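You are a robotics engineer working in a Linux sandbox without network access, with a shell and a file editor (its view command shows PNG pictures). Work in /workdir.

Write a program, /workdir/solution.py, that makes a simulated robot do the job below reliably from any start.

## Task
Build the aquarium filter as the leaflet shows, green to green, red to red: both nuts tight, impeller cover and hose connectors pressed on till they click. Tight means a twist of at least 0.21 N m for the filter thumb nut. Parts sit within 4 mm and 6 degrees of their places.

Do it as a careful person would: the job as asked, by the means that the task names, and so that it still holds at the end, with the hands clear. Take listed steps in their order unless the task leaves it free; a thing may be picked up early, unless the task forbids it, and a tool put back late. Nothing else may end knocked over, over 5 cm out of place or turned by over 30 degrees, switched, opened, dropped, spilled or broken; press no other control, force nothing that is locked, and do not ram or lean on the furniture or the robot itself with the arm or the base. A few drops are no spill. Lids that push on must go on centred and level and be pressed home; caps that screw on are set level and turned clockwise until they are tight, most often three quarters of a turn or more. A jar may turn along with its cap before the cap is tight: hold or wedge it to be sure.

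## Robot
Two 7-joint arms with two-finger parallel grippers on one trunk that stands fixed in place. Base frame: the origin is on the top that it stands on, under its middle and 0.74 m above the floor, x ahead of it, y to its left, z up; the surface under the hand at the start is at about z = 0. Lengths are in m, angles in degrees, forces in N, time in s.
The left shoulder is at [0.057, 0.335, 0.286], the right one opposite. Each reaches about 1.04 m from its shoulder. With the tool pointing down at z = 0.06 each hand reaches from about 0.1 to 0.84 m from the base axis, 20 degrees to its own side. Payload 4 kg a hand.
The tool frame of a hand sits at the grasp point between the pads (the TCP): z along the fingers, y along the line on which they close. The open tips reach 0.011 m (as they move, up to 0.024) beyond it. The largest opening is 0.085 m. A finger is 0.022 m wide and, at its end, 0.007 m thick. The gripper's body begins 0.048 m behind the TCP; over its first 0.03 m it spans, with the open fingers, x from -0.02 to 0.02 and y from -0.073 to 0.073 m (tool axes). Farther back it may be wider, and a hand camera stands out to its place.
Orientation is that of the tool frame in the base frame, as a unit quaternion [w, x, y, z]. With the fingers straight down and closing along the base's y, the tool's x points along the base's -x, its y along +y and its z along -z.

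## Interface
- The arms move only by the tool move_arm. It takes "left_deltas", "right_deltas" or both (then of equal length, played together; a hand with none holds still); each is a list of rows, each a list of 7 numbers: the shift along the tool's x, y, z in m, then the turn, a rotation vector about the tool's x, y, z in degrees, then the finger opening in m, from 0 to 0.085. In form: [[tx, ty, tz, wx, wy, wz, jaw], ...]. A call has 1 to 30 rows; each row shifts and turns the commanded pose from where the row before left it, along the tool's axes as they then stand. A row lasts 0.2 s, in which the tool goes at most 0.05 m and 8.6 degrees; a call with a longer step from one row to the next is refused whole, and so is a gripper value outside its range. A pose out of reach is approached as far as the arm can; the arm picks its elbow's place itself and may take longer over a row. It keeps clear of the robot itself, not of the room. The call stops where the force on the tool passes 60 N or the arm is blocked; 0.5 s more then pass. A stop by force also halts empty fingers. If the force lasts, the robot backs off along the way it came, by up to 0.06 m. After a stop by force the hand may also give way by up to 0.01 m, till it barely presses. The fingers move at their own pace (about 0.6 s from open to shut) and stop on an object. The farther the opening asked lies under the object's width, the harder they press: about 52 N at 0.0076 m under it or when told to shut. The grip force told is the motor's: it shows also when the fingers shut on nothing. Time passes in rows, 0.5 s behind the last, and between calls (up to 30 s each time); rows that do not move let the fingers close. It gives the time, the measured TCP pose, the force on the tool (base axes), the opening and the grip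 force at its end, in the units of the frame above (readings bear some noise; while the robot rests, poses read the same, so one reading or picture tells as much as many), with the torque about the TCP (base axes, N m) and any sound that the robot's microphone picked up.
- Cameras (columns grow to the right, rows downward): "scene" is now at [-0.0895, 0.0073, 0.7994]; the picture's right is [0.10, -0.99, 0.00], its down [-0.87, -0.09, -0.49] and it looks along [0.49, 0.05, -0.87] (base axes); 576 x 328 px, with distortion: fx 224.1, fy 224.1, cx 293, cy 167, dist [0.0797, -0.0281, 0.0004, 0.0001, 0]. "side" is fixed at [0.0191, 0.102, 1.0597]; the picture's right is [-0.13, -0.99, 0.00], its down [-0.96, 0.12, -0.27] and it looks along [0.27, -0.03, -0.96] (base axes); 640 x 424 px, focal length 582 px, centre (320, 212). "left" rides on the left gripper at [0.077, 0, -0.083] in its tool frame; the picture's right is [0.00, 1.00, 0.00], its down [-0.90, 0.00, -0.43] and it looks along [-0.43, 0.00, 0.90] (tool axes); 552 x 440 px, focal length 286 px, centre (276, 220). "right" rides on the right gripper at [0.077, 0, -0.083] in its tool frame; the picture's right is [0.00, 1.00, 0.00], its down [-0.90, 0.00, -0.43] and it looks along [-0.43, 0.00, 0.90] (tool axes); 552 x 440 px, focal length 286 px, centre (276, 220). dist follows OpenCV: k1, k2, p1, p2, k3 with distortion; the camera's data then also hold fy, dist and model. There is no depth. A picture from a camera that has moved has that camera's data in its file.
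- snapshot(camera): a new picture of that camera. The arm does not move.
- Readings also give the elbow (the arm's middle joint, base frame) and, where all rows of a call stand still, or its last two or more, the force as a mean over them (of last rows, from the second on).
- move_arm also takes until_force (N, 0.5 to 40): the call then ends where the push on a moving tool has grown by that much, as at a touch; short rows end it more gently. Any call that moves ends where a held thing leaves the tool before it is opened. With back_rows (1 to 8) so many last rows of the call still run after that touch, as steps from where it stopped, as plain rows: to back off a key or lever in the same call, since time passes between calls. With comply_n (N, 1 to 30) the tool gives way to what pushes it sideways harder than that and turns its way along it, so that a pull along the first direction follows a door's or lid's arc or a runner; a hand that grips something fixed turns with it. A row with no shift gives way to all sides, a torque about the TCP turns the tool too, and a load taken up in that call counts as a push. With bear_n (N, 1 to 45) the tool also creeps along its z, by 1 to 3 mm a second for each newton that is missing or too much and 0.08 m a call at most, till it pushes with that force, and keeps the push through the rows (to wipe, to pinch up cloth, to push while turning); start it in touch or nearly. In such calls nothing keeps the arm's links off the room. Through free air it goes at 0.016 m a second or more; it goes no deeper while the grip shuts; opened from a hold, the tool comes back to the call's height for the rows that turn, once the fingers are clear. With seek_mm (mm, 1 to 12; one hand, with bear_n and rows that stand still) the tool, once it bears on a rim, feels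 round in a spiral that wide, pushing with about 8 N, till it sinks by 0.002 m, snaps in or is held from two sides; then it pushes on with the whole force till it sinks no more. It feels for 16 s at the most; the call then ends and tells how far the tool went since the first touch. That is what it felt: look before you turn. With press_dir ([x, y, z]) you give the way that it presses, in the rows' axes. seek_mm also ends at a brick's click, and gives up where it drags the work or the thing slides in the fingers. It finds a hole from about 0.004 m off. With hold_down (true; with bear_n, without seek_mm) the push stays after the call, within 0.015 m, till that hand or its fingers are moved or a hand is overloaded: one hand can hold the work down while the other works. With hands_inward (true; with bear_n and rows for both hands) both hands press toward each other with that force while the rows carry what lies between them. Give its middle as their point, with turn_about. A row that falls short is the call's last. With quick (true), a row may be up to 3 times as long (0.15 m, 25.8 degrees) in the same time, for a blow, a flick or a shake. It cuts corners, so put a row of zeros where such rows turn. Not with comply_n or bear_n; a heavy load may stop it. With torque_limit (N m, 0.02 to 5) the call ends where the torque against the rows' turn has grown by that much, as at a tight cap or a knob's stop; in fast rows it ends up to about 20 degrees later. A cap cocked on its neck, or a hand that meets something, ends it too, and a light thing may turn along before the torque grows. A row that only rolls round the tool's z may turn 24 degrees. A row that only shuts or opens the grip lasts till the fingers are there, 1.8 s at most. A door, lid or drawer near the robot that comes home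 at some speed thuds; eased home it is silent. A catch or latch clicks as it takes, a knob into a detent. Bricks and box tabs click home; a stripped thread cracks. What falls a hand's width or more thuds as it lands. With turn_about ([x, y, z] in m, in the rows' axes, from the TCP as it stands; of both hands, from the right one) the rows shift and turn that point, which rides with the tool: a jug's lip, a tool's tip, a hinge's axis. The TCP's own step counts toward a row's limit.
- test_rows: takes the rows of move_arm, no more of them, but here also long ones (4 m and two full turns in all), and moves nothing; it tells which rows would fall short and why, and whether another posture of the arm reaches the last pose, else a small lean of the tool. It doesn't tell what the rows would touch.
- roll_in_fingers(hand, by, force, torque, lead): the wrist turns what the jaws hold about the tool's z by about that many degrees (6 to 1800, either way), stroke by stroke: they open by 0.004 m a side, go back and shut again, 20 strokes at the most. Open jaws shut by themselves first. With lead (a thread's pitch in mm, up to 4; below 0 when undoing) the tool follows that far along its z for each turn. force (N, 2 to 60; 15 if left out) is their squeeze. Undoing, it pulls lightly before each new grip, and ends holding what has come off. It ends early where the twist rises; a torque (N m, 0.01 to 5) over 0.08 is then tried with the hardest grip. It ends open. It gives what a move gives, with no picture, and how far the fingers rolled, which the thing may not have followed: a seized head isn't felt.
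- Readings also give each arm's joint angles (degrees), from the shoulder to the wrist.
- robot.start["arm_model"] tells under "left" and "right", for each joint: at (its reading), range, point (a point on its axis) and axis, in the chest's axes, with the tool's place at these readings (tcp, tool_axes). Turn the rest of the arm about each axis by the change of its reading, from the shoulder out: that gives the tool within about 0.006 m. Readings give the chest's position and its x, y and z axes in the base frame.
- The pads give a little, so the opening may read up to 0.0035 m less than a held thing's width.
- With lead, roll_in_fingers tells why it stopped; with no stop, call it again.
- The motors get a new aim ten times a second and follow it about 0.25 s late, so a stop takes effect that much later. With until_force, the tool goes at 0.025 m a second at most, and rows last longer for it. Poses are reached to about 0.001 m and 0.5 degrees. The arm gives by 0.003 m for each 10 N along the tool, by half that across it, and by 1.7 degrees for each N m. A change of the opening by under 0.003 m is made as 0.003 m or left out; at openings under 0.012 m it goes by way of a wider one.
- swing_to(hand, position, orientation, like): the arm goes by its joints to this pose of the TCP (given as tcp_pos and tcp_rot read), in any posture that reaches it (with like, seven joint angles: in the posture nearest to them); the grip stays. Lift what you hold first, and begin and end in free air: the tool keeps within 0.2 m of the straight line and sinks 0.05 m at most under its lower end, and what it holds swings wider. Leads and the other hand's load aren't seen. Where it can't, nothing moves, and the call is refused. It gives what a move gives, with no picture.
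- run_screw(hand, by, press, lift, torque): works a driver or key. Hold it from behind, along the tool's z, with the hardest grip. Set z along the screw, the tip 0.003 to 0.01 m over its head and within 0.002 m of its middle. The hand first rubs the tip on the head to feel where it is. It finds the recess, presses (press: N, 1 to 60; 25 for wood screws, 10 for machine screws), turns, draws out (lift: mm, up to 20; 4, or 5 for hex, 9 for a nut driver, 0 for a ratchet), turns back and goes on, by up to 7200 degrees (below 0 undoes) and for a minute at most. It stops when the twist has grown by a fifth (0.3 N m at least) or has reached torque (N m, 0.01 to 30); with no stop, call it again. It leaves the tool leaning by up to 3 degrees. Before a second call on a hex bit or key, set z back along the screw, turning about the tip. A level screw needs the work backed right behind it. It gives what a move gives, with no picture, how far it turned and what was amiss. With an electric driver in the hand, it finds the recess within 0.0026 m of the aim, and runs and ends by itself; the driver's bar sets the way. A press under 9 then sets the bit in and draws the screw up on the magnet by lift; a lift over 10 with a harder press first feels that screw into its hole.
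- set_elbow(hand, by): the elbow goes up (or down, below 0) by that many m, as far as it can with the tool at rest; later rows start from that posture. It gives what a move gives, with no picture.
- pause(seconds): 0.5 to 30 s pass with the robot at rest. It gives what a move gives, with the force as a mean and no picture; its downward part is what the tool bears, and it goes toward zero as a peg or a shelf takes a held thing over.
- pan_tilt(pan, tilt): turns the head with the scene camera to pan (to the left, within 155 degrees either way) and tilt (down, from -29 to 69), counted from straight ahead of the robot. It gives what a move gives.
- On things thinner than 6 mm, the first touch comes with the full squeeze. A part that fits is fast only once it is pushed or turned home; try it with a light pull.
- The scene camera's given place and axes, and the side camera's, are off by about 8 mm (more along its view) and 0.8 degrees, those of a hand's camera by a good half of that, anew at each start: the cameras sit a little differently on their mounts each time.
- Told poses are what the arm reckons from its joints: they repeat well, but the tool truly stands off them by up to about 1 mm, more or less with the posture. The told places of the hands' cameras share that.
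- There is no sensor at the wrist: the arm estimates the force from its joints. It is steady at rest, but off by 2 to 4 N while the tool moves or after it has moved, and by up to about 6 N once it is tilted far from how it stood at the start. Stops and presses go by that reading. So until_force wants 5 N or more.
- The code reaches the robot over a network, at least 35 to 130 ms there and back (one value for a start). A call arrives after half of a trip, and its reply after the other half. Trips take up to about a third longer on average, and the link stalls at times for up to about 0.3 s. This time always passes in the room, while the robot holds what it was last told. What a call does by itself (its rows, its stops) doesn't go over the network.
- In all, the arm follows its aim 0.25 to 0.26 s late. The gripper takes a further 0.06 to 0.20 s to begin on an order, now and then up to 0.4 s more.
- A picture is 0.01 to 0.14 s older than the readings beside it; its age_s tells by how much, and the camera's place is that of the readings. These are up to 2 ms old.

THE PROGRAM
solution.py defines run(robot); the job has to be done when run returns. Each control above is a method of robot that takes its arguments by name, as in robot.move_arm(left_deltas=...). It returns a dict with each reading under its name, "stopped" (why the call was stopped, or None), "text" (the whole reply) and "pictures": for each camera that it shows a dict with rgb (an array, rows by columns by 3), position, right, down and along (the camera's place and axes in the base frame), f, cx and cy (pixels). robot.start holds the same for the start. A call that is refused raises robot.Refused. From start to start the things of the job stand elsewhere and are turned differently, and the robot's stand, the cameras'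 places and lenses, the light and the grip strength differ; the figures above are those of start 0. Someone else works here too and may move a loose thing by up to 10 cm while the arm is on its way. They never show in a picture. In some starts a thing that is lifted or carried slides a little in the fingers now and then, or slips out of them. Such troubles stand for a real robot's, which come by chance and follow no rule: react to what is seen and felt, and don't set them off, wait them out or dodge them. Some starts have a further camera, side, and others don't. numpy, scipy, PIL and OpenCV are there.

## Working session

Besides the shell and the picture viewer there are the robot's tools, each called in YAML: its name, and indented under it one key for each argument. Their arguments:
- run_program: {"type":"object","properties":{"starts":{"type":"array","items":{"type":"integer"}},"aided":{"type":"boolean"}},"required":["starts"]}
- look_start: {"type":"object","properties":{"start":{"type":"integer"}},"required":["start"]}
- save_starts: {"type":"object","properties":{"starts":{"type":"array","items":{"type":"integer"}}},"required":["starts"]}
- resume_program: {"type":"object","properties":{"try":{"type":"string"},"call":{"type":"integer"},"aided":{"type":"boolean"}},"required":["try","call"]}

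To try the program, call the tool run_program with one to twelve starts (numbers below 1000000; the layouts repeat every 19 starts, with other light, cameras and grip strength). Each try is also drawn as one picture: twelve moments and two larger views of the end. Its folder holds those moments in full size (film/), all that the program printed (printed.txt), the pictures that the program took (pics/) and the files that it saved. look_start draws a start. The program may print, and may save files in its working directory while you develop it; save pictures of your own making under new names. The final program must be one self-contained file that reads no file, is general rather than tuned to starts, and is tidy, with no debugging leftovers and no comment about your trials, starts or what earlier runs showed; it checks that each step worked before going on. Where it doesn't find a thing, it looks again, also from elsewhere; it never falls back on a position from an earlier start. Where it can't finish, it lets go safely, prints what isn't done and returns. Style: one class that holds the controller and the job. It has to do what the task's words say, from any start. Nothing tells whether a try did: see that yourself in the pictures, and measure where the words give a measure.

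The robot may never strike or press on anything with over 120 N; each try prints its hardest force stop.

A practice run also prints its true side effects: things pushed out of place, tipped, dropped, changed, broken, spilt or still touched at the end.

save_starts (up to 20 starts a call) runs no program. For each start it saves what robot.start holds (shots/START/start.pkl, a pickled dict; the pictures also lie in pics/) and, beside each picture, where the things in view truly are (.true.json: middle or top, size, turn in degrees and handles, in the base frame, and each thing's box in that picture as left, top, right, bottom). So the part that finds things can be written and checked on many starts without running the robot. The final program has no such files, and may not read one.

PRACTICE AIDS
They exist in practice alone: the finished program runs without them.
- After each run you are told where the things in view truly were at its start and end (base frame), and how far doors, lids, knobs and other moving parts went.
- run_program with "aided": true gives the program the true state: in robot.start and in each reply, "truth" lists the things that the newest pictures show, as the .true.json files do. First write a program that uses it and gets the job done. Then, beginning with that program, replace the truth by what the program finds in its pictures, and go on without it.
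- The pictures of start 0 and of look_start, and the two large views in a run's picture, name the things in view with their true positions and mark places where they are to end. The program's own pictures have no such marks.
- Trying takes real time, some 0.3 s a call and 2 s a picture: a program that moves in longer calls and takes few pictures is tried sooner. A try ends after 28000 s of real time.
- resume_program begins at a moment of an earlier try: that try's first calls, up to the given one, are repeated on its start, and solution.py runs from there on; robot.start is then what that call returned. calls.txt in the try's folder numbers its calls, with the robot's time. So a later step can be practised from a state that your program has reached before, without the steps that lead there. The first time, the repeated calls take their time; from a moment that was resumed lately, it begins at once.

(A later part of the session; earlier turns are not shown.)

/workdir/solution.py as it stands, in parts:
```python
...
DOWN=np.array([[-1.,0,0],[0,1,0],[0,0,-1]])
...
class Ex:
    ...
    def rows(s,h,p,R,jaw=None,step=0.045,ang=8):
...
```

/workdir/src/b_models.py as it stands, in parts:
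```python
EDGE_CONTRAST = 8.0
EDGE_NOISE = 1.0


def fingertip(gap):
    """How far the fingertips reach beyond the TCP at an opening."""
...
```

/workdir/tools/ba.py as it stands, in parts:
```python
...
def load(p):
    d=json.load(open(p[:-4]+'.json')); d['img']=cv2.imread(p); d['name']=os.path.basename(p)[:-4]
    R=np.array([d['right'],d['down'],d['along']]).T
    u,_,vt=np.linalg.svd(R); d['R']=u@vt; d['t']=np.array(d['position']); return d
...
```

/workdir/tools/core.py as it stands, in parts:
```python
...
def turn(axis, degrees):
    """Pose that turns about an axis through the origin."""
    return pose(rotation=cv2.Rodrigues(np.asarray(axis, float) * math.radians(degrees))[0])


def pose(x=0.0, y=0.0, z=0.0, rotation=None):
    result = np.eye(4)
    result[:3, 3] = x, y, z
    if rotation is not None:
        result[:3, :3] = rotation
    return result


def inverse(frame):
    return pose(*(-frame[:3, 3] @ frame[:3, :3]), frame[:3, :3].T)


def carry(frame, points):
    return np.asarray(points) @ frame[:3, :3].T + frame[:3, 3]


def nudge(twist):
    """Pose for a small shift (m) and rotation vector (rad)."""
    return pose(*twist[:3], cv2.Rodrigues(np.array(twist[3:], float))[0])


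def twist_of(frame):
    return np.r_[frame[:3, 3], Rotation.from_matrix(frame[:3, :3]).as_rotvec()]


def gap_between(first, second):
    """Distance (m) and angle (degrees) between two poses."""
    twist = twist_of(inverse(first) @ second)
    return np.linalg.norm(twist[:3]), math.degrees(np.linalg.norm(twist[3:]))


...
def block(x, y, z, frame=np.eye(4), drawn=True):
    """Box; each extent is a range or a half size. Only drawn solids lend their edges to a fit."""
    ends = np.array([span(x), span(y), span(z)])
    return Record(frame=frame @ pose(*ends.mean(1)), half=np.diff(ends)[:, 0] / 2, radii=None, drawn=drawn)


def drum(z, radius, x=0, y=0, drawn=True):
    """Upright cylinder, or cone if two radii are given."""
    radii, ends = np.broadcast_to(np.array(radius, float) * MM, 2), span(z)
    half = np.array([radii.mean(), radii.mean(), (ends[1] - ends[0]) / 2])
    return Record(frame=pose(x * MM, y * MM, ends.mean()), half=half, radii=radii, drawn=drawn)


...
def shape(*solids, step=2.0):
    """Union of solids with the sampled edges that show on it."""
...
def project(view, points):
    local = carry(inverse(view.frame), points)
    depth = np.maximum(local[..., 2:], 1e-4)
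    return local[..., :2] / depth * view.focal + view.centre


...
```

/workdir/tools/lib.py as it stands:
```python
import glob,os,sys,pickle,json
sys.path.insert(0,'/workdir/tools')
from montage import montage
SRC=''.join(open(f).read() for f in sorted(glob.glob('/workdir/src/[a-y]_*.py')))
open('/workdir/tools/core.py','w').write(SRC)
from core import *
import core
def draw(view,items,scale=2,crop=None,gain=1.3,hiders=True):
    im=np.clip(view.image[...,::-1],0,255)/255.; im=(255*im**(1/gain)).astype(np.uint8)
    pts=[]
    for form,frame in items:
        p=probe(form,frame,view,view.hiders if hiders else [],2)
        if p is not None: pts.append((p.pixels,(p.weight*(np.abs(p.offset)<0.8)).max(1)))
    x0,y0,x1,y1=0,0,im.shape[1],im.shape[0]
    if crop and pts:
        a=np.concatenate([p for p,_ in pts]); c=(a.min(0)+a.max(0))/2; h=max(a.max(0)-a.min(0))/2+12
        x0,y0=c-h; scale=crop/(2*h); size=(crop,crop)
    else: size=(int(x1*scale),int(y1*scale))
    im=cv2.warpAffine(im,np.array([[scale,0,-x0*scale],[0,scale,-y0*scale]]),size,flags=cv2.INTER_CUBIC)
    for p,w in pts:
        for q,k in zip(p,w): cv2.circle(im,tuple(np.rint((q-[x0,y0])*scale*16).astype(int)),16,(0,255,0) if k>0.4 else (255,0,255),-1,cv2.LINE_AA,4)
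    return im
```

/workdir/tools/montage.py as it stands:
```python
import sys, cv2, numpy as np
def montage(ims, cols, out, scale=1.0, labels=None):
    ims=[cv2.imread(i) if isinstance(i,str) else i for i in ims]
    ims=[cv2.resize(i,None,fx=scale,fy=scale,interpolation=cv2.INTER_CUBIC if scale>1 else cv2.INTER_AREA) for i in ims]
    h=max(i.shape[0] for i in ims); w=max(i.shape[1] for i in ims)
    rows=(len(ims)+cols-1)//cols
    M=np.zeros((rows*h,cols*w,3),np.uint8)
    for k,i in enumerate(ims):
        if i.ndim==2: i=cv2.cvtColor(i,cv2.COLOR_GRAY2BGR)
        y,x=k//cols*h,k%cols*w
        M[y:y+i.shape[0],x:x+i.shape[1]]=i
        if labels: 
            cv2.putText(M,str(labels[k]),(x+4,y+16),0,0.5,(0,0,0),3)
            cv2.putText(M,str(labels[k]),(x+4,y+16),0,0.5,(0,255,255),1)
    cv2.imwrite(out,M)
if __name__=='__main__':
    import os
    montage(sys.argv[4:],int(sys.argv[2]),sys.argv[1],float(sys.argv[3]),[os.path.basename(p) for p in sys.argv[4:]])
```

View /workdir/view/a.png

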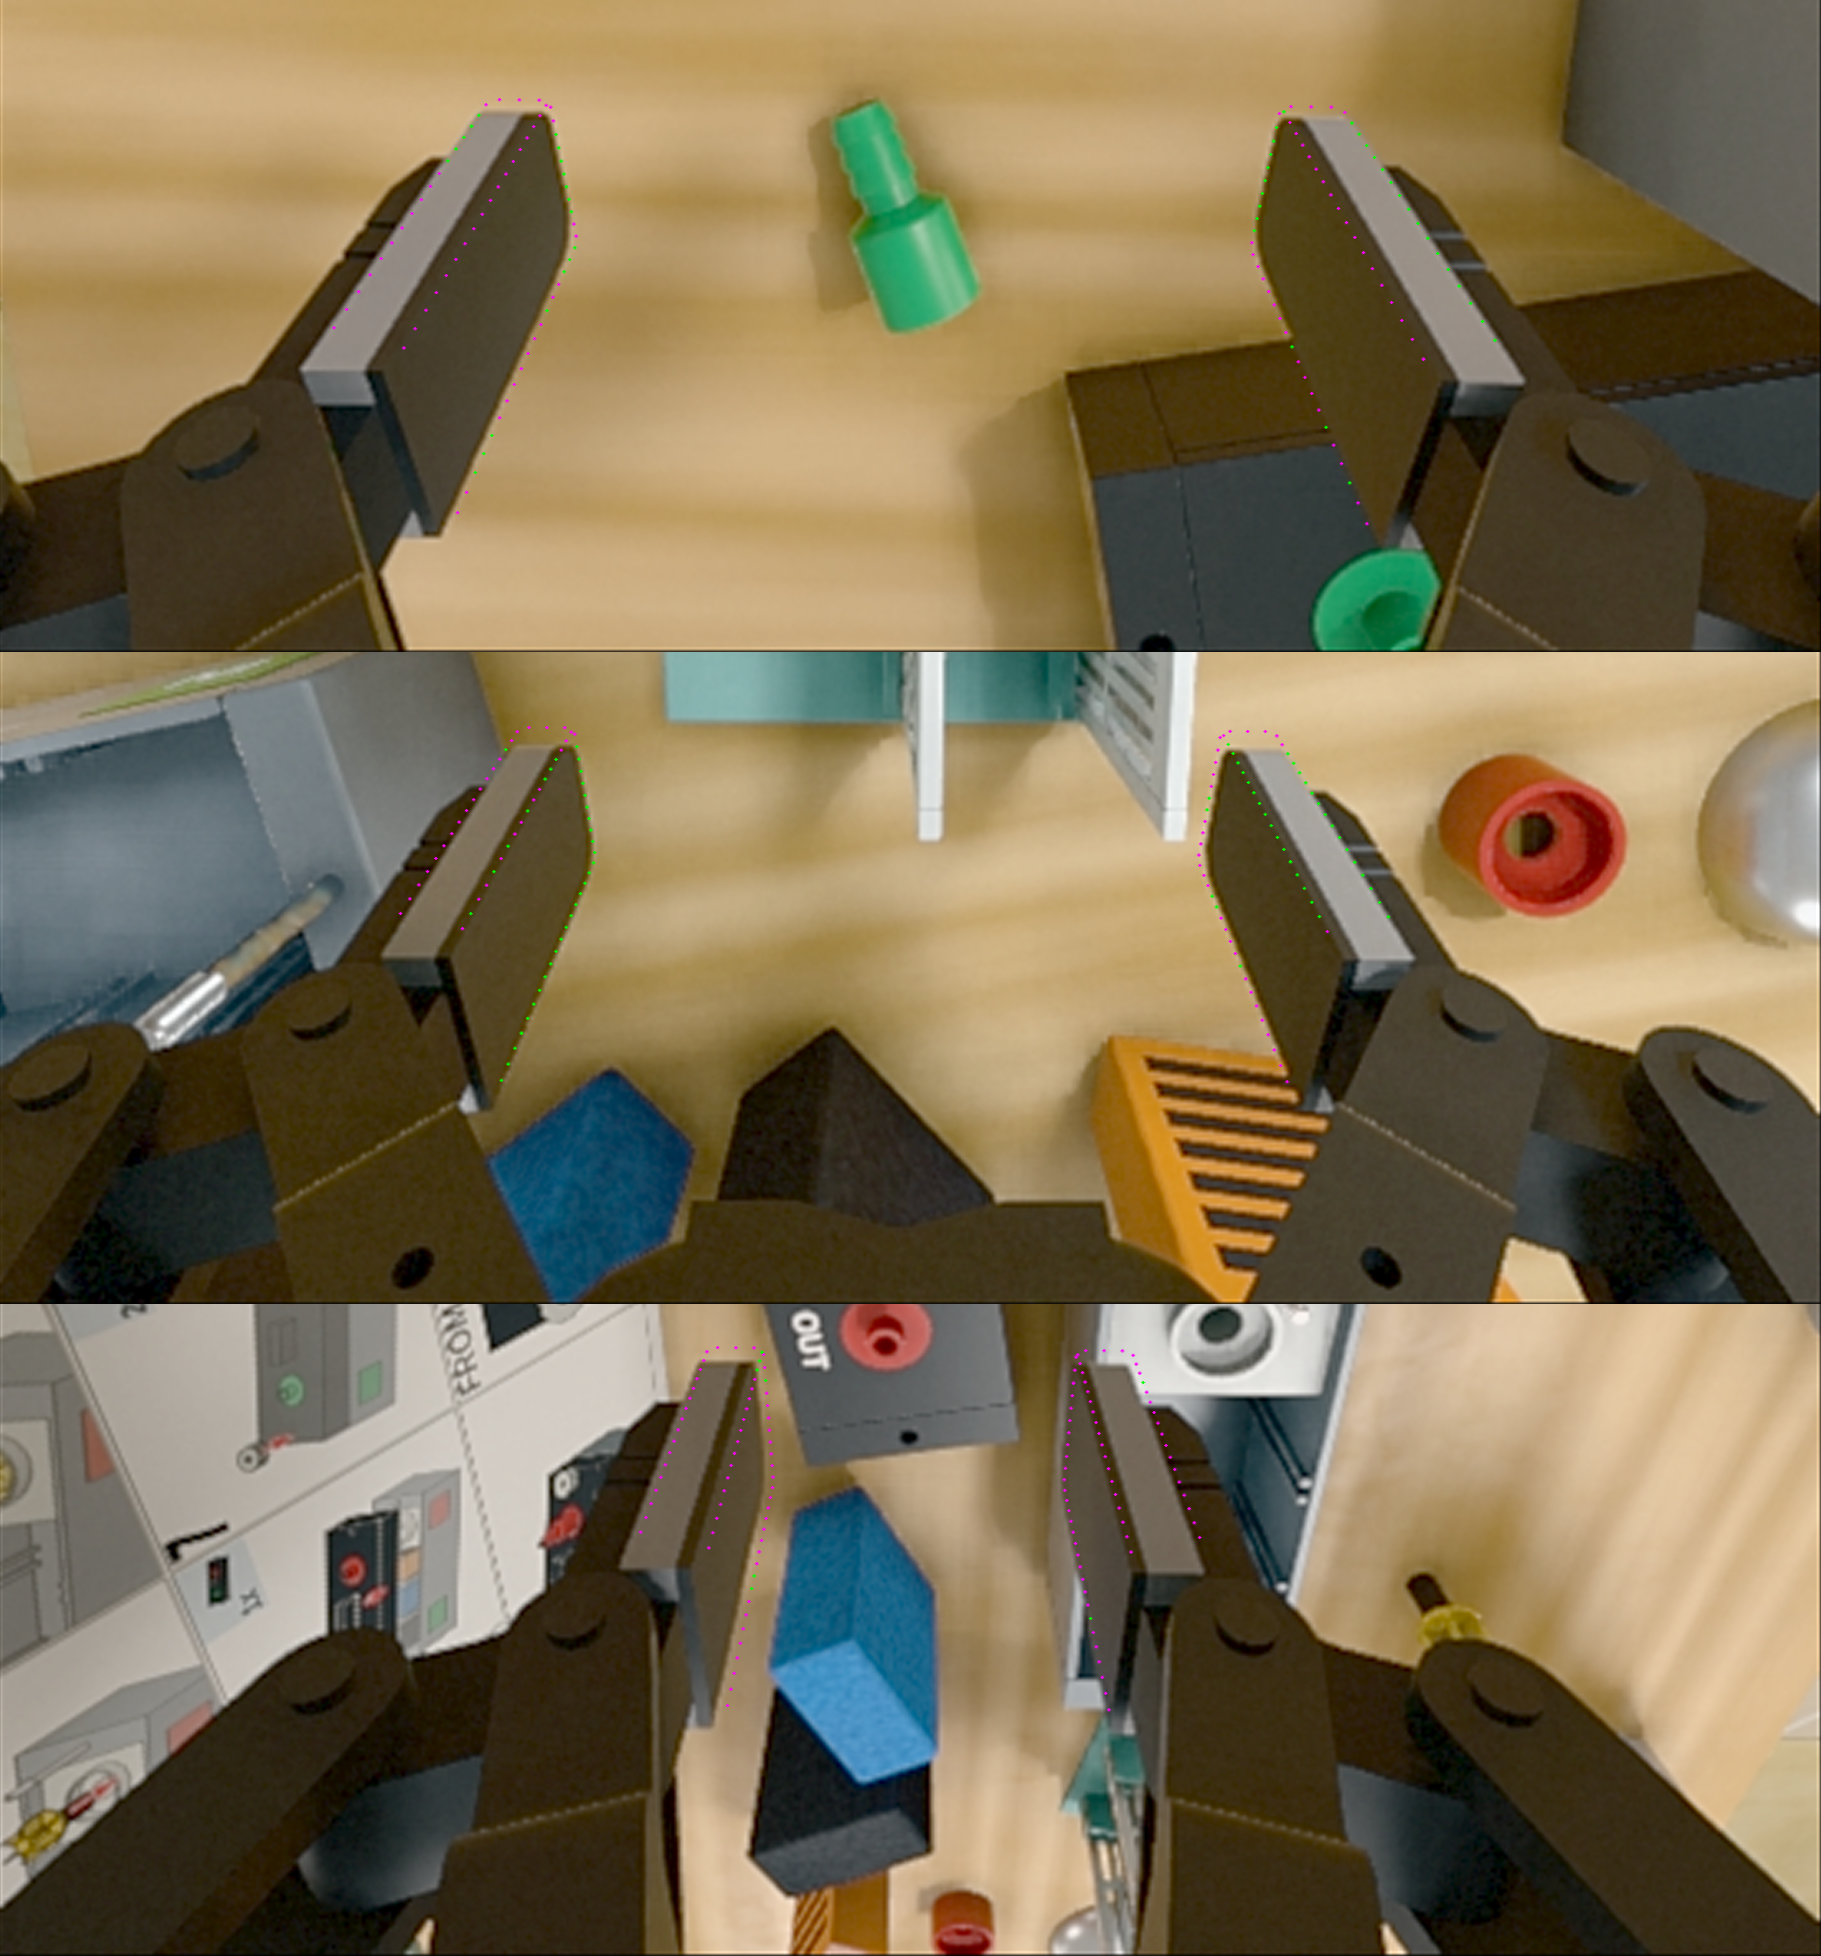

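```bash
cd /workdir && cat > src/e_arm.py <<'E'


# ---------------------------------------------------------------- arm kinematics

def spins(axis, degrees):
    """Rotation matrices about one axis for an array of angles."""
    cross = np.cross(np.eye(3), axis)
    radians = np.radians(degrees)[..., None, None]
    return np.eye(3) + np.sin(radians) * cross + (1 - np.cos(radians)) * (cross @ cross)


def arm_chain(model, chest):
    """The told arm model, stretched out to zero joint angles."""
    back, axes, points = np.eye(4), [], []
    for axis, point, reading in zip(model['axis'], model['point'], model['at']):
        axes.append(back[:3, :3] @ axis / np.linalg.norm(axis))
        points.append(carry(back, np.add(point, chest)))
        back = pose(*points[-1]) @ turn(axes[-1], -reading) @ pose(*-points[-1]) @ back
    tool = back @ pose(*np.add(model['tcp'], chest), np.transpose(model['tool_axes']))
    return Record(axes=np.array(axes), points=np.array(points), tool=tool, limits=np.array(model['range']))


def forward(chain, joints):
    """Tool poses and the places of the joints for an array of joint angles."""
    rotation = np.eye(3)
    places = [np.broadcast_to(chain.points[0], joints.shape[:-1] + (3,))]
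    for k, link in enumerate(np.diff(np.r_[chain.points, [chain.tool[:3, 3]]], axis=0)):
        rotation = rotation @ spins(chain.axes[k], joints[..., k])
        places.append(places[-1] + rotation @ link)
    tools = np.zeros(joints.shape[:-1] + (4, 4))
    tools[..., :3, :3], tools[..., :3, 3], tools[..., 3, 3] = rotation @ chain.tool[:3, :3], places[-1], 1
    return tools, np.stack(places[:-1], -2)


def postures(chain, tools):
    """Joint angles for each tool pose, each swing of the elbow and both bends of the wrist.

    Also gives how many degrees each posture keeps from the joints' limits (below zero: out of reach).
    """
    tools = np.asarray(tools)[:, None]
    shoulder = np.r_[chain.points[0, :2], chain.points[1, 2]]
    upper, lower, hand = np.diff(np.r_[chain.points[1::2, 2], chain.tool[2, 3]])
    swing, bend = np.radians(np.tile(ELBOW_SWINGS, 2))[:, None], np.repeat((1, -1), len(ELBOW_SWINGS))
    aim = tools[..., :3, 3] + 0 * swing
    for _ in range(3):
        line = aim - hand * tools[..., :3, 2] - shoulder
        reach = np.linalg.norm(line, axis=-1, keepdims=True)
        unit = line / reach
        side = np.cross(unit, Z)
        side /= np.linalg.norm(side, axis=-1, keepdims=True) + 1e-9
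        lean = np.clip((upper ** 2 + reach ** 2 - lower ** 2) / (2 * upper * reach), -1, 1)
        elbow = lean * unit + np.sqrt(1 - lean ** 2) * (np.cos(swing) * np.cross(side, unit) + np.sin(swing) * side)
        rotation, joints = np.eye(3), []
        for k, way, sign in ((0, elbow, 1), (2, line - upper * elbow, 1), (4, tools[..., :3, 2], bend)):
            way = (way[..., None, :] @ rotation)[..., 0, :]
            fall = np.cross(chain.axes[k + 1], Z)
            joints.append(np.degrees(np.arctan2(sign * way @ np.cross(chain.axes[k], fall), sign * way @ fall)
                                     if np.isscalar(sign) else
                                     np.arctan2(sign * (way @ np.cross(chain.axes[k], fall)), sign * (way @ fall))))
            joints.append(sign * np.degrees(np.arctan2(np.hypot(way[..., 0], way[..., 1]), way[..., 2])))
            rotation = rotation @ spins(chain.axes[k], joints[-2]) @ spins(chain.axes[k + 1], joints[-1])
        way = (tools[..., None, :3, 0] @ rotation)[..., 0, :]
        joints.append(np.degrees(np.arctan2(way @ np.cross(chain.axes[6], chain.tool[:3, 0]), way @ chain.tool[:3, 0])))
        joints = np.stack(joints, -1)
        miss = tools[..., :3, 3] - forward(chain, joints)[0][..., :3, 3]
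        aim = aim + miss
    room = np.minimum(joints - chain.limits[:, 0], chain.limits[:, 1] - joints)
    room[..., 3] = np.minimum(room[..., 3], joints[..., 3] - 20)
    return joints, np.where(np.linalg.norm(miss, axis=-1) < 0.01, room.min(-1), -1)
E
python3 - <<'E'
s=open('/workdir/src/e_arm.py').read()
s=s.replace("""            joints.append(np.degrees(np.arctan2(sign * way @ np.cross(chain.axes[k], fall), sign * way @ fall)
                                     if np.isscalar(sign) else
                                     np.arctan2(sign * (way @ np.cross(chain.axes[k], fall)), sign * (way @ fall))))
""","""            joints.append(np.degrees(np.arctan2(sign * (way @ np.cross(chain.axes[k], fall)), sign * (way @ fall))))
""")
open('/workdir/src/e_arm.py','w').write(s)
s=open('/workdir/src/b_models.py').read()
s=s.replace("EDGE_NOISE = 1.0\n","EDGE_NOISE = 1.0\nELBOW_SWINGS = np.arange(-80, 81, 10)\nDOWN = pose(rotation=np.diag([-1.0, 1.0, -1.0]))\n")
open('/workdir/src/b_models.py','w').write(s)
E
cd tools && cat > t_ik.py <<'E'
from lib import *
import time
np.set_printoptions(precision=3,suppress=True,linewidth=160)
d=pickle.load(open('/workdir/shots/0/start.pkl','rb'))
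for h in ('left','right'):
    ch=arm_chain(d['arm_model'][h],d['chest position']); print(ch.axes.round(2).tolist(),ch.points.tolist().__len__(),ch.points[[1,3,5]],ch.tool[:3])
    q=np.array(d[h+'_joint angles']); T=forward(ch,q)[0]; print(T[:3,3],d[h+'_tcp_pos'])
    t=time.time(); J,room=postures(ch,[T]*100); print(time.time()-t)
    k=np.argmin(np.abs(J[0]-q).sum(1)); print(J[0,k],q,room[0,k],ELBOW_SWINGS[k%17]); print(J[0,8],J[0,25])
    print(max(gap_between(a,T)[0] for a in forward(ch,J[0])[0]),max(gap_between(a,T)[1] for a in forward(ch,J[0])[0]))
def view_of(s,c):
    p=pickle.load(open(f'/workdir/shots/{s}/start.pkl','rb'))['pictures'][c]
    return Record(image=p['rgb'].astype(np.float32),frame=pose(*p['position'],np.array([p['right'],p['down'],p['along']]).T),focal=p['f'],centre=np.array([p['cx'],p['cy']])-.5,hiders=[])
MAST=shape(drum((0,100),50),block((-110,50),30,(100,170)),drum((170,800),20,-80),drum((0,290),46,60,330),drum((0,290),46,60,-330),step=6)
ims=[]
for s in (7,9,14,15,13,12):
    v=view_of(s,'side'); im=draw(v,[(MAST,np.eye(4))],scale=2.5,gain=1.8); c=(project(v,np.array([-0.03,0,0.13]))*2.5).astype(int)
    im=cv2.copyMakeBorder(im,300,300,300,300,0); ims.append(im[c[1]:c[1]+600,c[0]:c[0]+600])
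montage(ims,3,'/workdir/view/a.png',0.8)
E
python3 t_ik.py
```

```text
[[0.0, 0.0, -1.0], [-0.0, 1.0, 0.0], [0.0, -0.0, 1.0], [-0.0, 1.0, 0.0], [-0.0, -0.0, 1.0], [-0.0, 1.0, 0.0], [0.0, -0.0, 1.0]] 7 [[0.06  0.335 0.286]
 [0.06  0.335 0.707]
 [0.06  0.329 1.021]] [[-1.     0.     0.     0.06 ]
 [-0.    -1.    -0.     0.328]
 [ 0.    -0.     1.     1.33 ]]
[0.413 0.201 0.312] [0.4132, 0.2014, 0.3121]
0.021173715591430664
[-24.357  17.754 -58.279  93.492  15.249  77.309 143.881] [-28.   20.3 -65.2  93.4  18.6  78.3 140.3] 31.118612075407583 -20
[ 19.681   9.75   -0.002  94.839  -0.191  75.361 160.307] [ 19.805   9.758  -0.002  94.86  179.809 -75.331 -19.812]
5.6010894574833644e-05 0.006564897939491052
[[0.0, 0.0, 1.0], [-0.0, 1.0, 0.0], [0.0, 0.0, -1.0], [-0.0, 1.0, 0.0], [0.0, 0.0, -1.0], [-0.0, 1.0, 0.0], [0.0, 0.0, -1.0]] 7 [[ 0.06  -0.336  0.286]
 [ 0.06  -0.335  0.707]
 [ 0.06  -0.329  1.021]] [[-1.     0.    -0.     0.06 ]
 [-0.    -1.    -0.    -0.329]
 [-0.    -0.     1.     1.33 ]]
[ 0.438 -0.14   0.309] [0.4377, -0.1402, 0.3084]
0.021238327026367188
[  7.641  18.177 -26.137  86.425   8.119  77.261 145.625] [  1.3  19.7 -35.6  86.2  11.6  77.8 142.3] 29.374695693388645 10
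[ 26.544  16.107  -0.001  87.128   0.021  76.748 153.513] [  26.633   16.108   -0.001   87.128 -179.979  -76.746  -26.581]
2.6355236751020533e-05 0.008669025589212209
```

View /workdir/view/a.png

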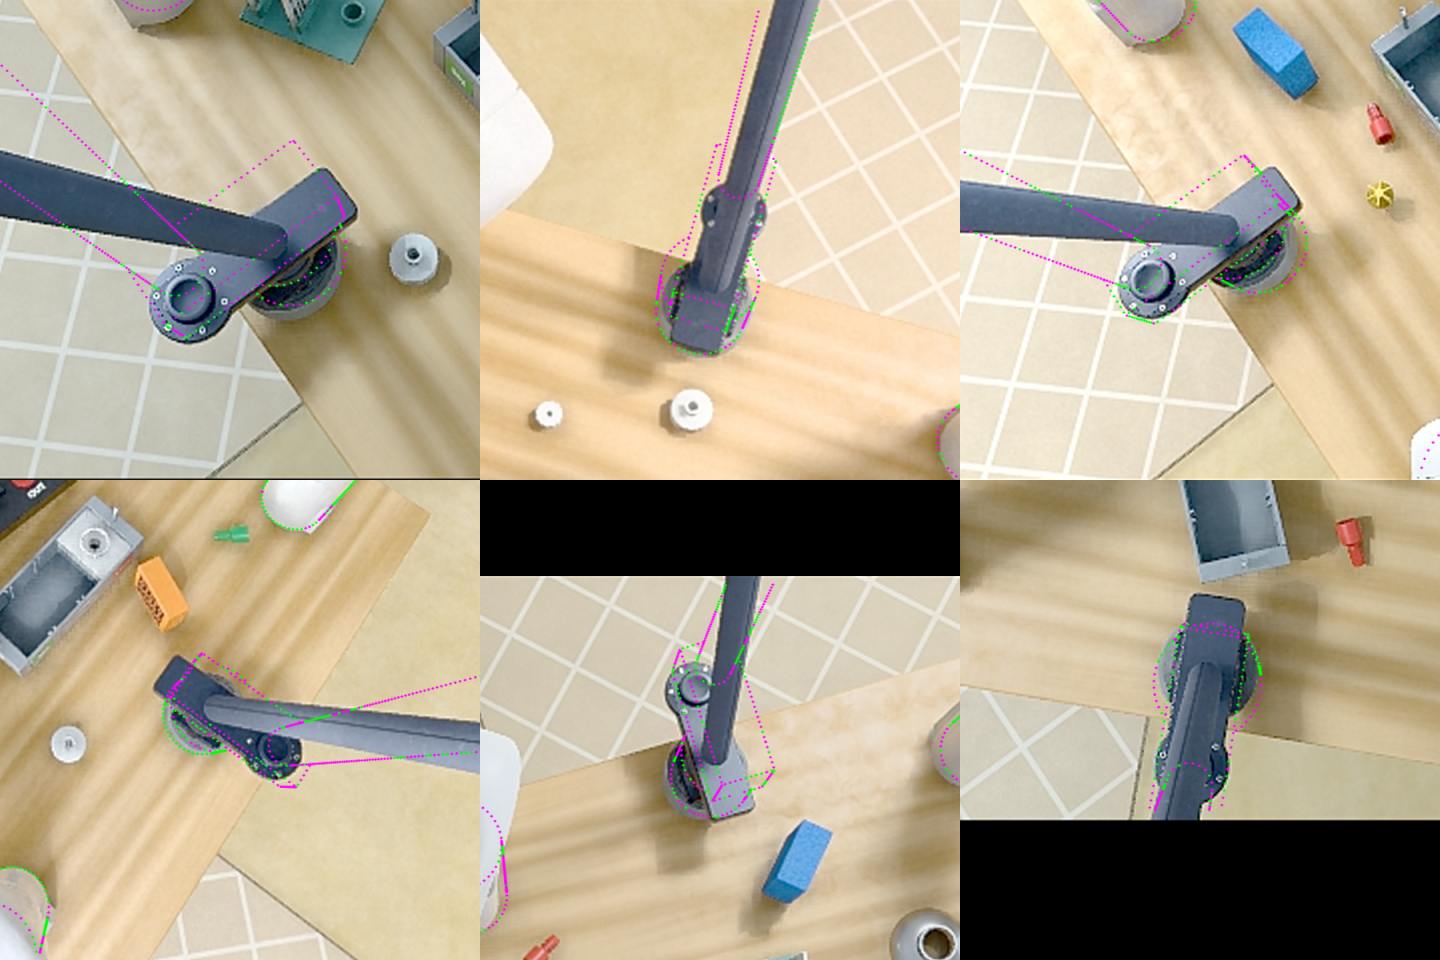

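```bash
cd /workdir
cat > tools/build.py <<'E'
import glob,sys
src=''.join(open(f).read() for f in sorted(glob.glob('/workdir/src/[a-y]_*.py')))
if len(sys.argv)>1:
    for f in sys.argv[1:]: src+='\n\n'+open(f).read()
else: src+=open('/workdir/src/z_run.py').read()
open('/workdir/solution.py','w').write(src); compile(src,'solution.py','exec'); print(len(src.splitlines()),'lines')
E
mkdir -p dev && cat > dev/collect.py <<'E'
import pickle, time
def run(robot):
    R={'r':robot.start}; log=[]
    ch={h:arm_chain(robot.start['arm_model'][h],robot.start['chest position']) for h in('left','right')}
    def tool(h):
        q=R['r'][h+'_tcp_rot']; return pose(*R['r'][h+'_tcp_pos'],Rotation.from_quat([*q[1:],q[0]]).as_matrix())
    def glide(h,T):
        a=tool(h); tw=twist_of(inverse(a)@T); n=max(1,math.ceil(max(np.linalg.norm(tw[:3])/0.045,np.linalg.norm(tw[3:])/0.14))); rows=[]
        for i in range(n):
            rows.append([*map(float,nudge(tw*i/n)[:3,:3].T@tw[:3]/n),*map(float,np.degrees(tw[3:])/n),0.085])
        R['r']=robot.move_arm(**{h+'_deltas':rows})
    def swing(h,T):
        J,room=postures(ch[h],[T]); cost=np.abs(np.tile(ELBOW_SWINGS,2)-(10 if h=='right' else -10))*0.3+np.maximum(0,20-room[0])*3+(room[0]<3)*1000
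        k=np.argmin(cost)
        if cost[k]>900: print('no posture',h,T[:3,3]); return False
        q=Rotation.from_matrix(T[:3,:3]).as_quat(); q0=np.array(R['r'][h+'_joint angles']); t0=R['r']['time']
        try: R['r']=robot.swing_to(hand=h,position=T[:3,3].tolist(),orientation=[float(q[3]),*map(float,q[:3])],like=J[0,k].tolist())
        except robot.Refused as e: print('refused',h,T[:3,3],e); return False
        q1=np.array(R['r'][h+'_joint angles'])
        print(h,'dt %.1f dq %.0f'%(R['r']['time']-t0,np.abs(q1-q0).max()),'off like',np.round(q1-J[0,k]),'err',np.round(twist_of(inverse(T)@tool(h))*[1e3,1e3,1e3,57,57,57],1),R['r']['stopped'])
        return True
    def snap(h,tag):
        p=robot.snapshot(camera=h)['pictures'][h]; p=dict(p); p['rgb']=cv2.imencode('.png',p['rgb'])[1]
        log.append(dict(hand=h,tag=tag,pic=p,reading={k:v for k,v in R['r'].items() if k not in('pictures','truth')}))
    case=[t for t in robot.start['truth'] if t['name']=='filter case'][0]
    C=pose(*case['centre'][:2])@turn(Z,case['yaw'])
    for h in ch: glide(h,pose(z=0.4-tool(h)[2,3])@tool(h))
    def park(h): swing(h,pose(0.3,0.6 if h=='left' else -0.6,0.45)@DOWN)
    park('left')
    for h,s in (('right',-1),('left',1)):
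        for x,y,yaw in ((0.4,0.58,0),(0.4,0.35,0),(0.4,0.1,0),(0.3,0.1,180),(0.33,0.35,180),(0.3,0.58,180)):
            if swing(h,pose(x,s*y,0.4)@turn(Z,yaw)@turn(Y,8)@DOWN): snap(h,'survey')
        for yaw in (90,0,-90,180):
            if swing(h,C@turn(Z,yaw)@pose(0.02 if yaw%180 else 0.045,0,0.22 if yaw%180 else 0.26)@DOWN): snap(h,'calib')
        glide(h,pose(z=0.36-tool(h)[2,3])@tool(h))
        park(h)
    pickle.dump(dict(log=log,start={k:v for k,v in robot.start.items() if k!='pictures'}),open('log.pkl','wb'))
E
python3 tools/build.py dev/collect.py; df -h /workdir | tail -1
```

```text
434 lines
/dev/vda        252G  1.6G   80G   2% /
```

run_program:
  starts: [0]
  aided: true

```text
start 0: the program ran to its end; ended at 190 s after 47 calls; force stops 0; side effects: none; picture: runs/004_start0/film.png
truly, at the start (base frame, m): filter case middle [0.309, 0.071, 0.06], turned -89.0 degrees; filter impeller middle [0.166, 0.185, 0.022], turned 176.0 degrees; filter grid middle [0.282, 0.359, 0.05], turned -102.0 degrees; filter grid middle [0.273, 0.315, 0.05], turned -102.0 degrees; black filter foam middle [0.45, 0.264, 0.045], turned -62.0 degrees; blue filter foam middle [0.441, 0.169, 0.045], turned -152.0 degrees; carbon cartridge middle [0.456, 0.374, 0.045], turned 159.0 degrees; filter lid middle [0.44, -0.038, 0.028], turned 100.0 degrees; impeller cover middle [0.247, -0.112, 0.017], turned -145.0 degrees; filter thumb nut middle [0.228, -0.203, 0.009], turned 85.0 degrees; filter thumb nut middle [0.262, -0.269, 0.009], turned -164.0 degrees; green hose connector middle [0.367, -0.205, 0.011], turned -158.0 degrees; red hose connector middle [0.211, -0.325, 0.011], turned -21.0 degrees; aquarium filter leaflet middle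 [0.623, 0.019, 0.133], turned -91.0 degrees; drip stand middle [0.272, 0.311, 0.013], turned -102.0 degrees; fountain crown middle [0.385, 0.468, 0.01], turned -90.0 degrees
truly, at the end (base frame, m): filter case middle [0.309, 0.071, 0.06], turned -89.0 degrees; filter impeller middle [0.166, 0.185, 0.022], turned 176.0 degrees; filter grid middle [0.282, 0.359, 0.05], turned -102.0 degrees; filter grid middle [0.273, 0.315, 0.05], turned -102.0 degrees; black filter foam middle [0.45, 0.264, 0.045], turned -62.0 degrees; blue filter foam middle [0.441, 0.169, 0.045], turned -152.0 degrees; carbon cartridge middle [0.456, 0.374, 0.045], turned 159.0 degrees; filter lid middle [0.44, -0.038, 0.028], turned 100.0 degrees; impeller cover middle [0.247, -0.112, 0.017], turned -145.0 degrees; filter thumb nut middle [0.228, -0.203, 0.009], turned 85.0 degrees; filter thumb nut middle [0.262, -0.269, 0.009], turned -164.0 degrees; green hose connector middle [0.367, -0.205, 0.011], turned -158.0 degrees; red hose connector middle [0.211, -0.325, 0.011], turned -21.0 degrees; fountain tower middle [0.42, 0.67, 0.077], turned -90.0 degrees; large fountain tier middle [0.29, 0.65, 0.017], turned -90.0 degrees; medium fountain tier middle [0.28, 0.505, 0.017], turned -90.0 degrees
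left dt 14.8 dq 279 off like [ 5. -1.  7.  0. -1. -0.  2.] err [0.  0.2 0.2 0.  0.  0.3] None
right dt 15.6 dq 294 off like [ 3. -1.  5.  0. -2. -0.  2.] err [ 0.2  0.2  0.5 -0.1  0.  -0.1] None
right dt 16.5 dq 312 off like [ 0.  0. -0. -0.  0.  0. -0.] err [-0.6  0.   0.4  0.1  0.1  0. ] None
right dt 3.9 dq 66 off like [-1.  0. -2. -0.  0.  0. -1.] err [ 0.2  0.5 -0.4  0.1  0.3  0.2] None
right dt 10.6 dq 195 off like [-3. -1. -1.  0. -1. -1.  2.] err [ 0.1 -0.5  0.   0.1  0.1  0.2] None
right dt 4.8 dq 86 off like [ 7.  2.  4.  0.  2.  0. -4.] err [-0.5 -0.1  0.   0.   0.1 -0.1] None
right dt 3.7 dq 65 off like [ 3. -0.  4. -0. -0.  0.  1.] err [-0.1  0.5  0.1  0.3 -0.2 -0.1] None
right dt 7.9 dq 160 off like [-1.  0. -1.  0.  1. -0. -0.] err [ 0.5  0.2  0.7  0.  -0.1 -0.1] None
right dt 5.3 dq 88 off like [-0. -0. -0.  0. -0. -0.  0.] err [ 0.2 -0.3  0.2  0.1  0.2 -0.1] None
right dt 5.7 dq 95 off like [ 1. -0.  2.  0. -1. -0.  1.] err [ 0.3 -0.4 -0.4  0.1  0.   0.1] None
right dt 4.9 dq 82 off like [ 1. -0.  2. -0. -1.  0.  1.] err [-0.6  0.4 -0.1 -0.2 -0.  -0.1] None
right dt 6.8 dq 137 off like [ 4. -0.  5. -0. -1.  0.  1.] err [ 0.2  0.2 -0.1 -0.2  0.2 -0.1] None
left dt 2.2 dq 31 off like [ 2. -0.  4.  0. -1. -0.  1.] err [ 0.  -0.3  0.5  0.   0.   0. ] None
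left dt 16.6 dq 313 off like [-0.  0. -0. -0.  0.  0. -0.] err [ 0.6  0.3 -0.4  0.   0.   0. ] None
left dt 3.8 dq 67 off like [-1.  0. -1. -0.  0. -0. -1.] err [ 0.  -0.1 -0.3  0.  -0.1 -0.1] None
left dt 10.7 dq 195 off like [ 0. -1.  2. -0. -2. -0.  2.] err [ 0.  -0.3  0.   0.1  0.  -0.1] None
left dt 4.7 dq 88 off like [ 7.  1.  4. -0.  2.  1. -3.] err [ 0.3  0.   0.2 -0.2 -0.1 -0. ] None
left dt 3.8 dq 65 off like [ 3. -1.  4. -0. -1.  0.  2.] err [-0.2  0.3 -0.2 -0.1  0.1  0.1] None
left dt 6.8 dq 136 off like [-1.  0. -2.  0.  1. -0. -0.] err [ 0.4 -0.   0.2  0.2  0.   0.1] None
left dt 14.6 dq 274 off like [ 2. -0.  2.  0. -1. -0.  1.] err [-0.2  0.4  0.5 -0.1  0.1  0.2] None
left dt 5.5 dq 90 off like [ 1.  0.  0. -0.  0. -0.  0.] err [0.2 0.2 0.5 0.1 0.1 0.2] None
left dt 5.8 dq 99 off like [ 1. -0.  1.  0. -0. -0.  0.] err [ 0.2 -0.1  0.5  0.1  0.2 -0.3] None
left dt 9.9 dq 181 off like [ 4. -1.  5. -0. -1.  0.  1.] err [-0.4  0.2 -0.3  0.1  0.   0.2] None
```

```bash
cd /workdir; du -sh runs/004_start0; python3 - <<'E'
import sys; sys.path.insert(0,'tools')
from lib import *
L=pickle.load(open('runs/004_start0/log.pkl','rb'))['log']
montage([cv2.imdecode(l['pic']['rgb'],1)[...,::-1].copy() for l in L],5,'view/a.png',0.68,[l['hand']+' '+l['tag'] for l in L])
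E
```

```text
19M	runs/004_start0
```

View /workdir/view/a.png

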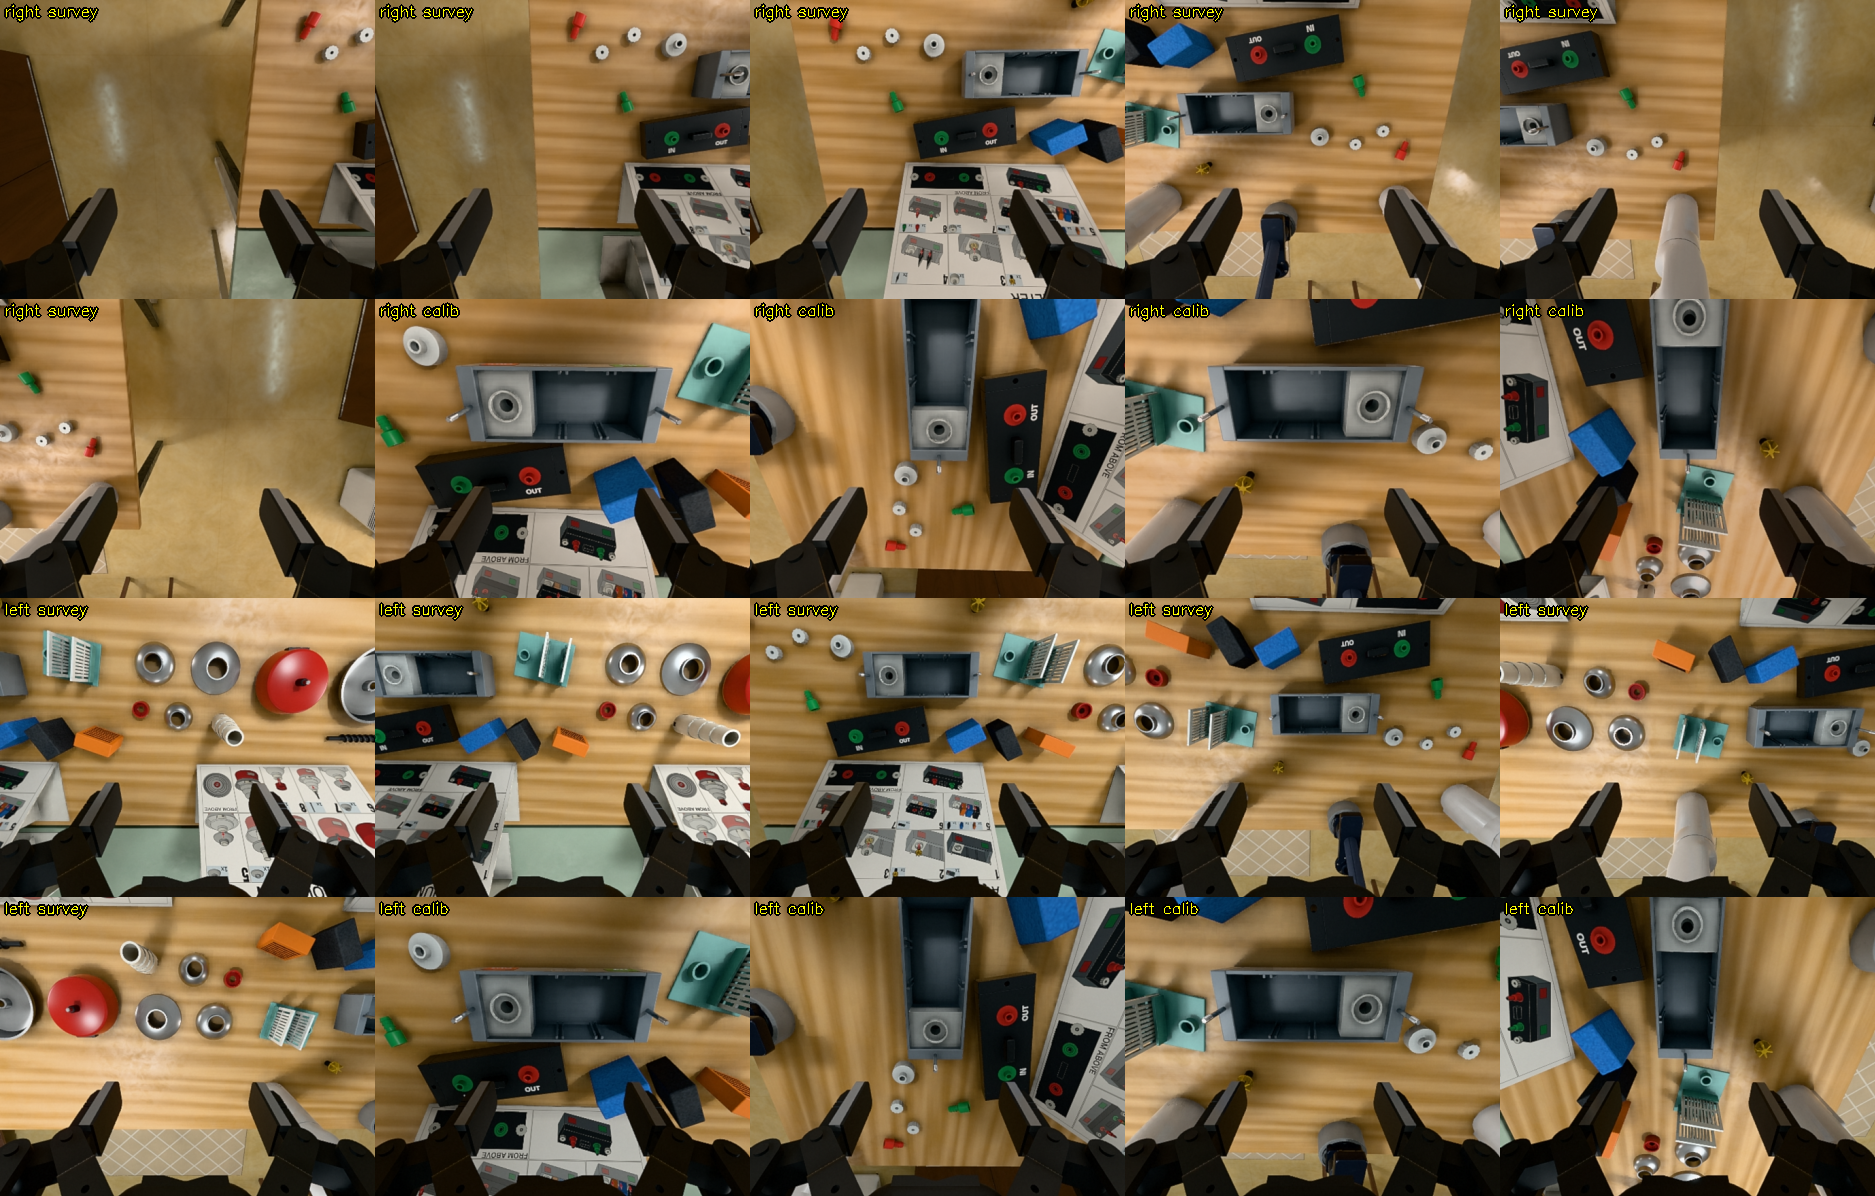

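```bash
cd /workdir && sed -i 's/((0.4,0.58,0),(0.4,0.35,0),(0.4,0.1,0),(0.3,0.1,180),(0.33,0.35,180),(0.3,0.58,180))/((0.38,0.6,0),(0.38,0.35,0),(0.38,0.1,0),(0.24,0.1,180),(0.29,0.35,180),(0.24,0.6,180))/; s/^        print(h,.dt.*$/        pass/' dev/collect.py && python3 tools/build.py dev/collect.py
```

```text
434 lines
```

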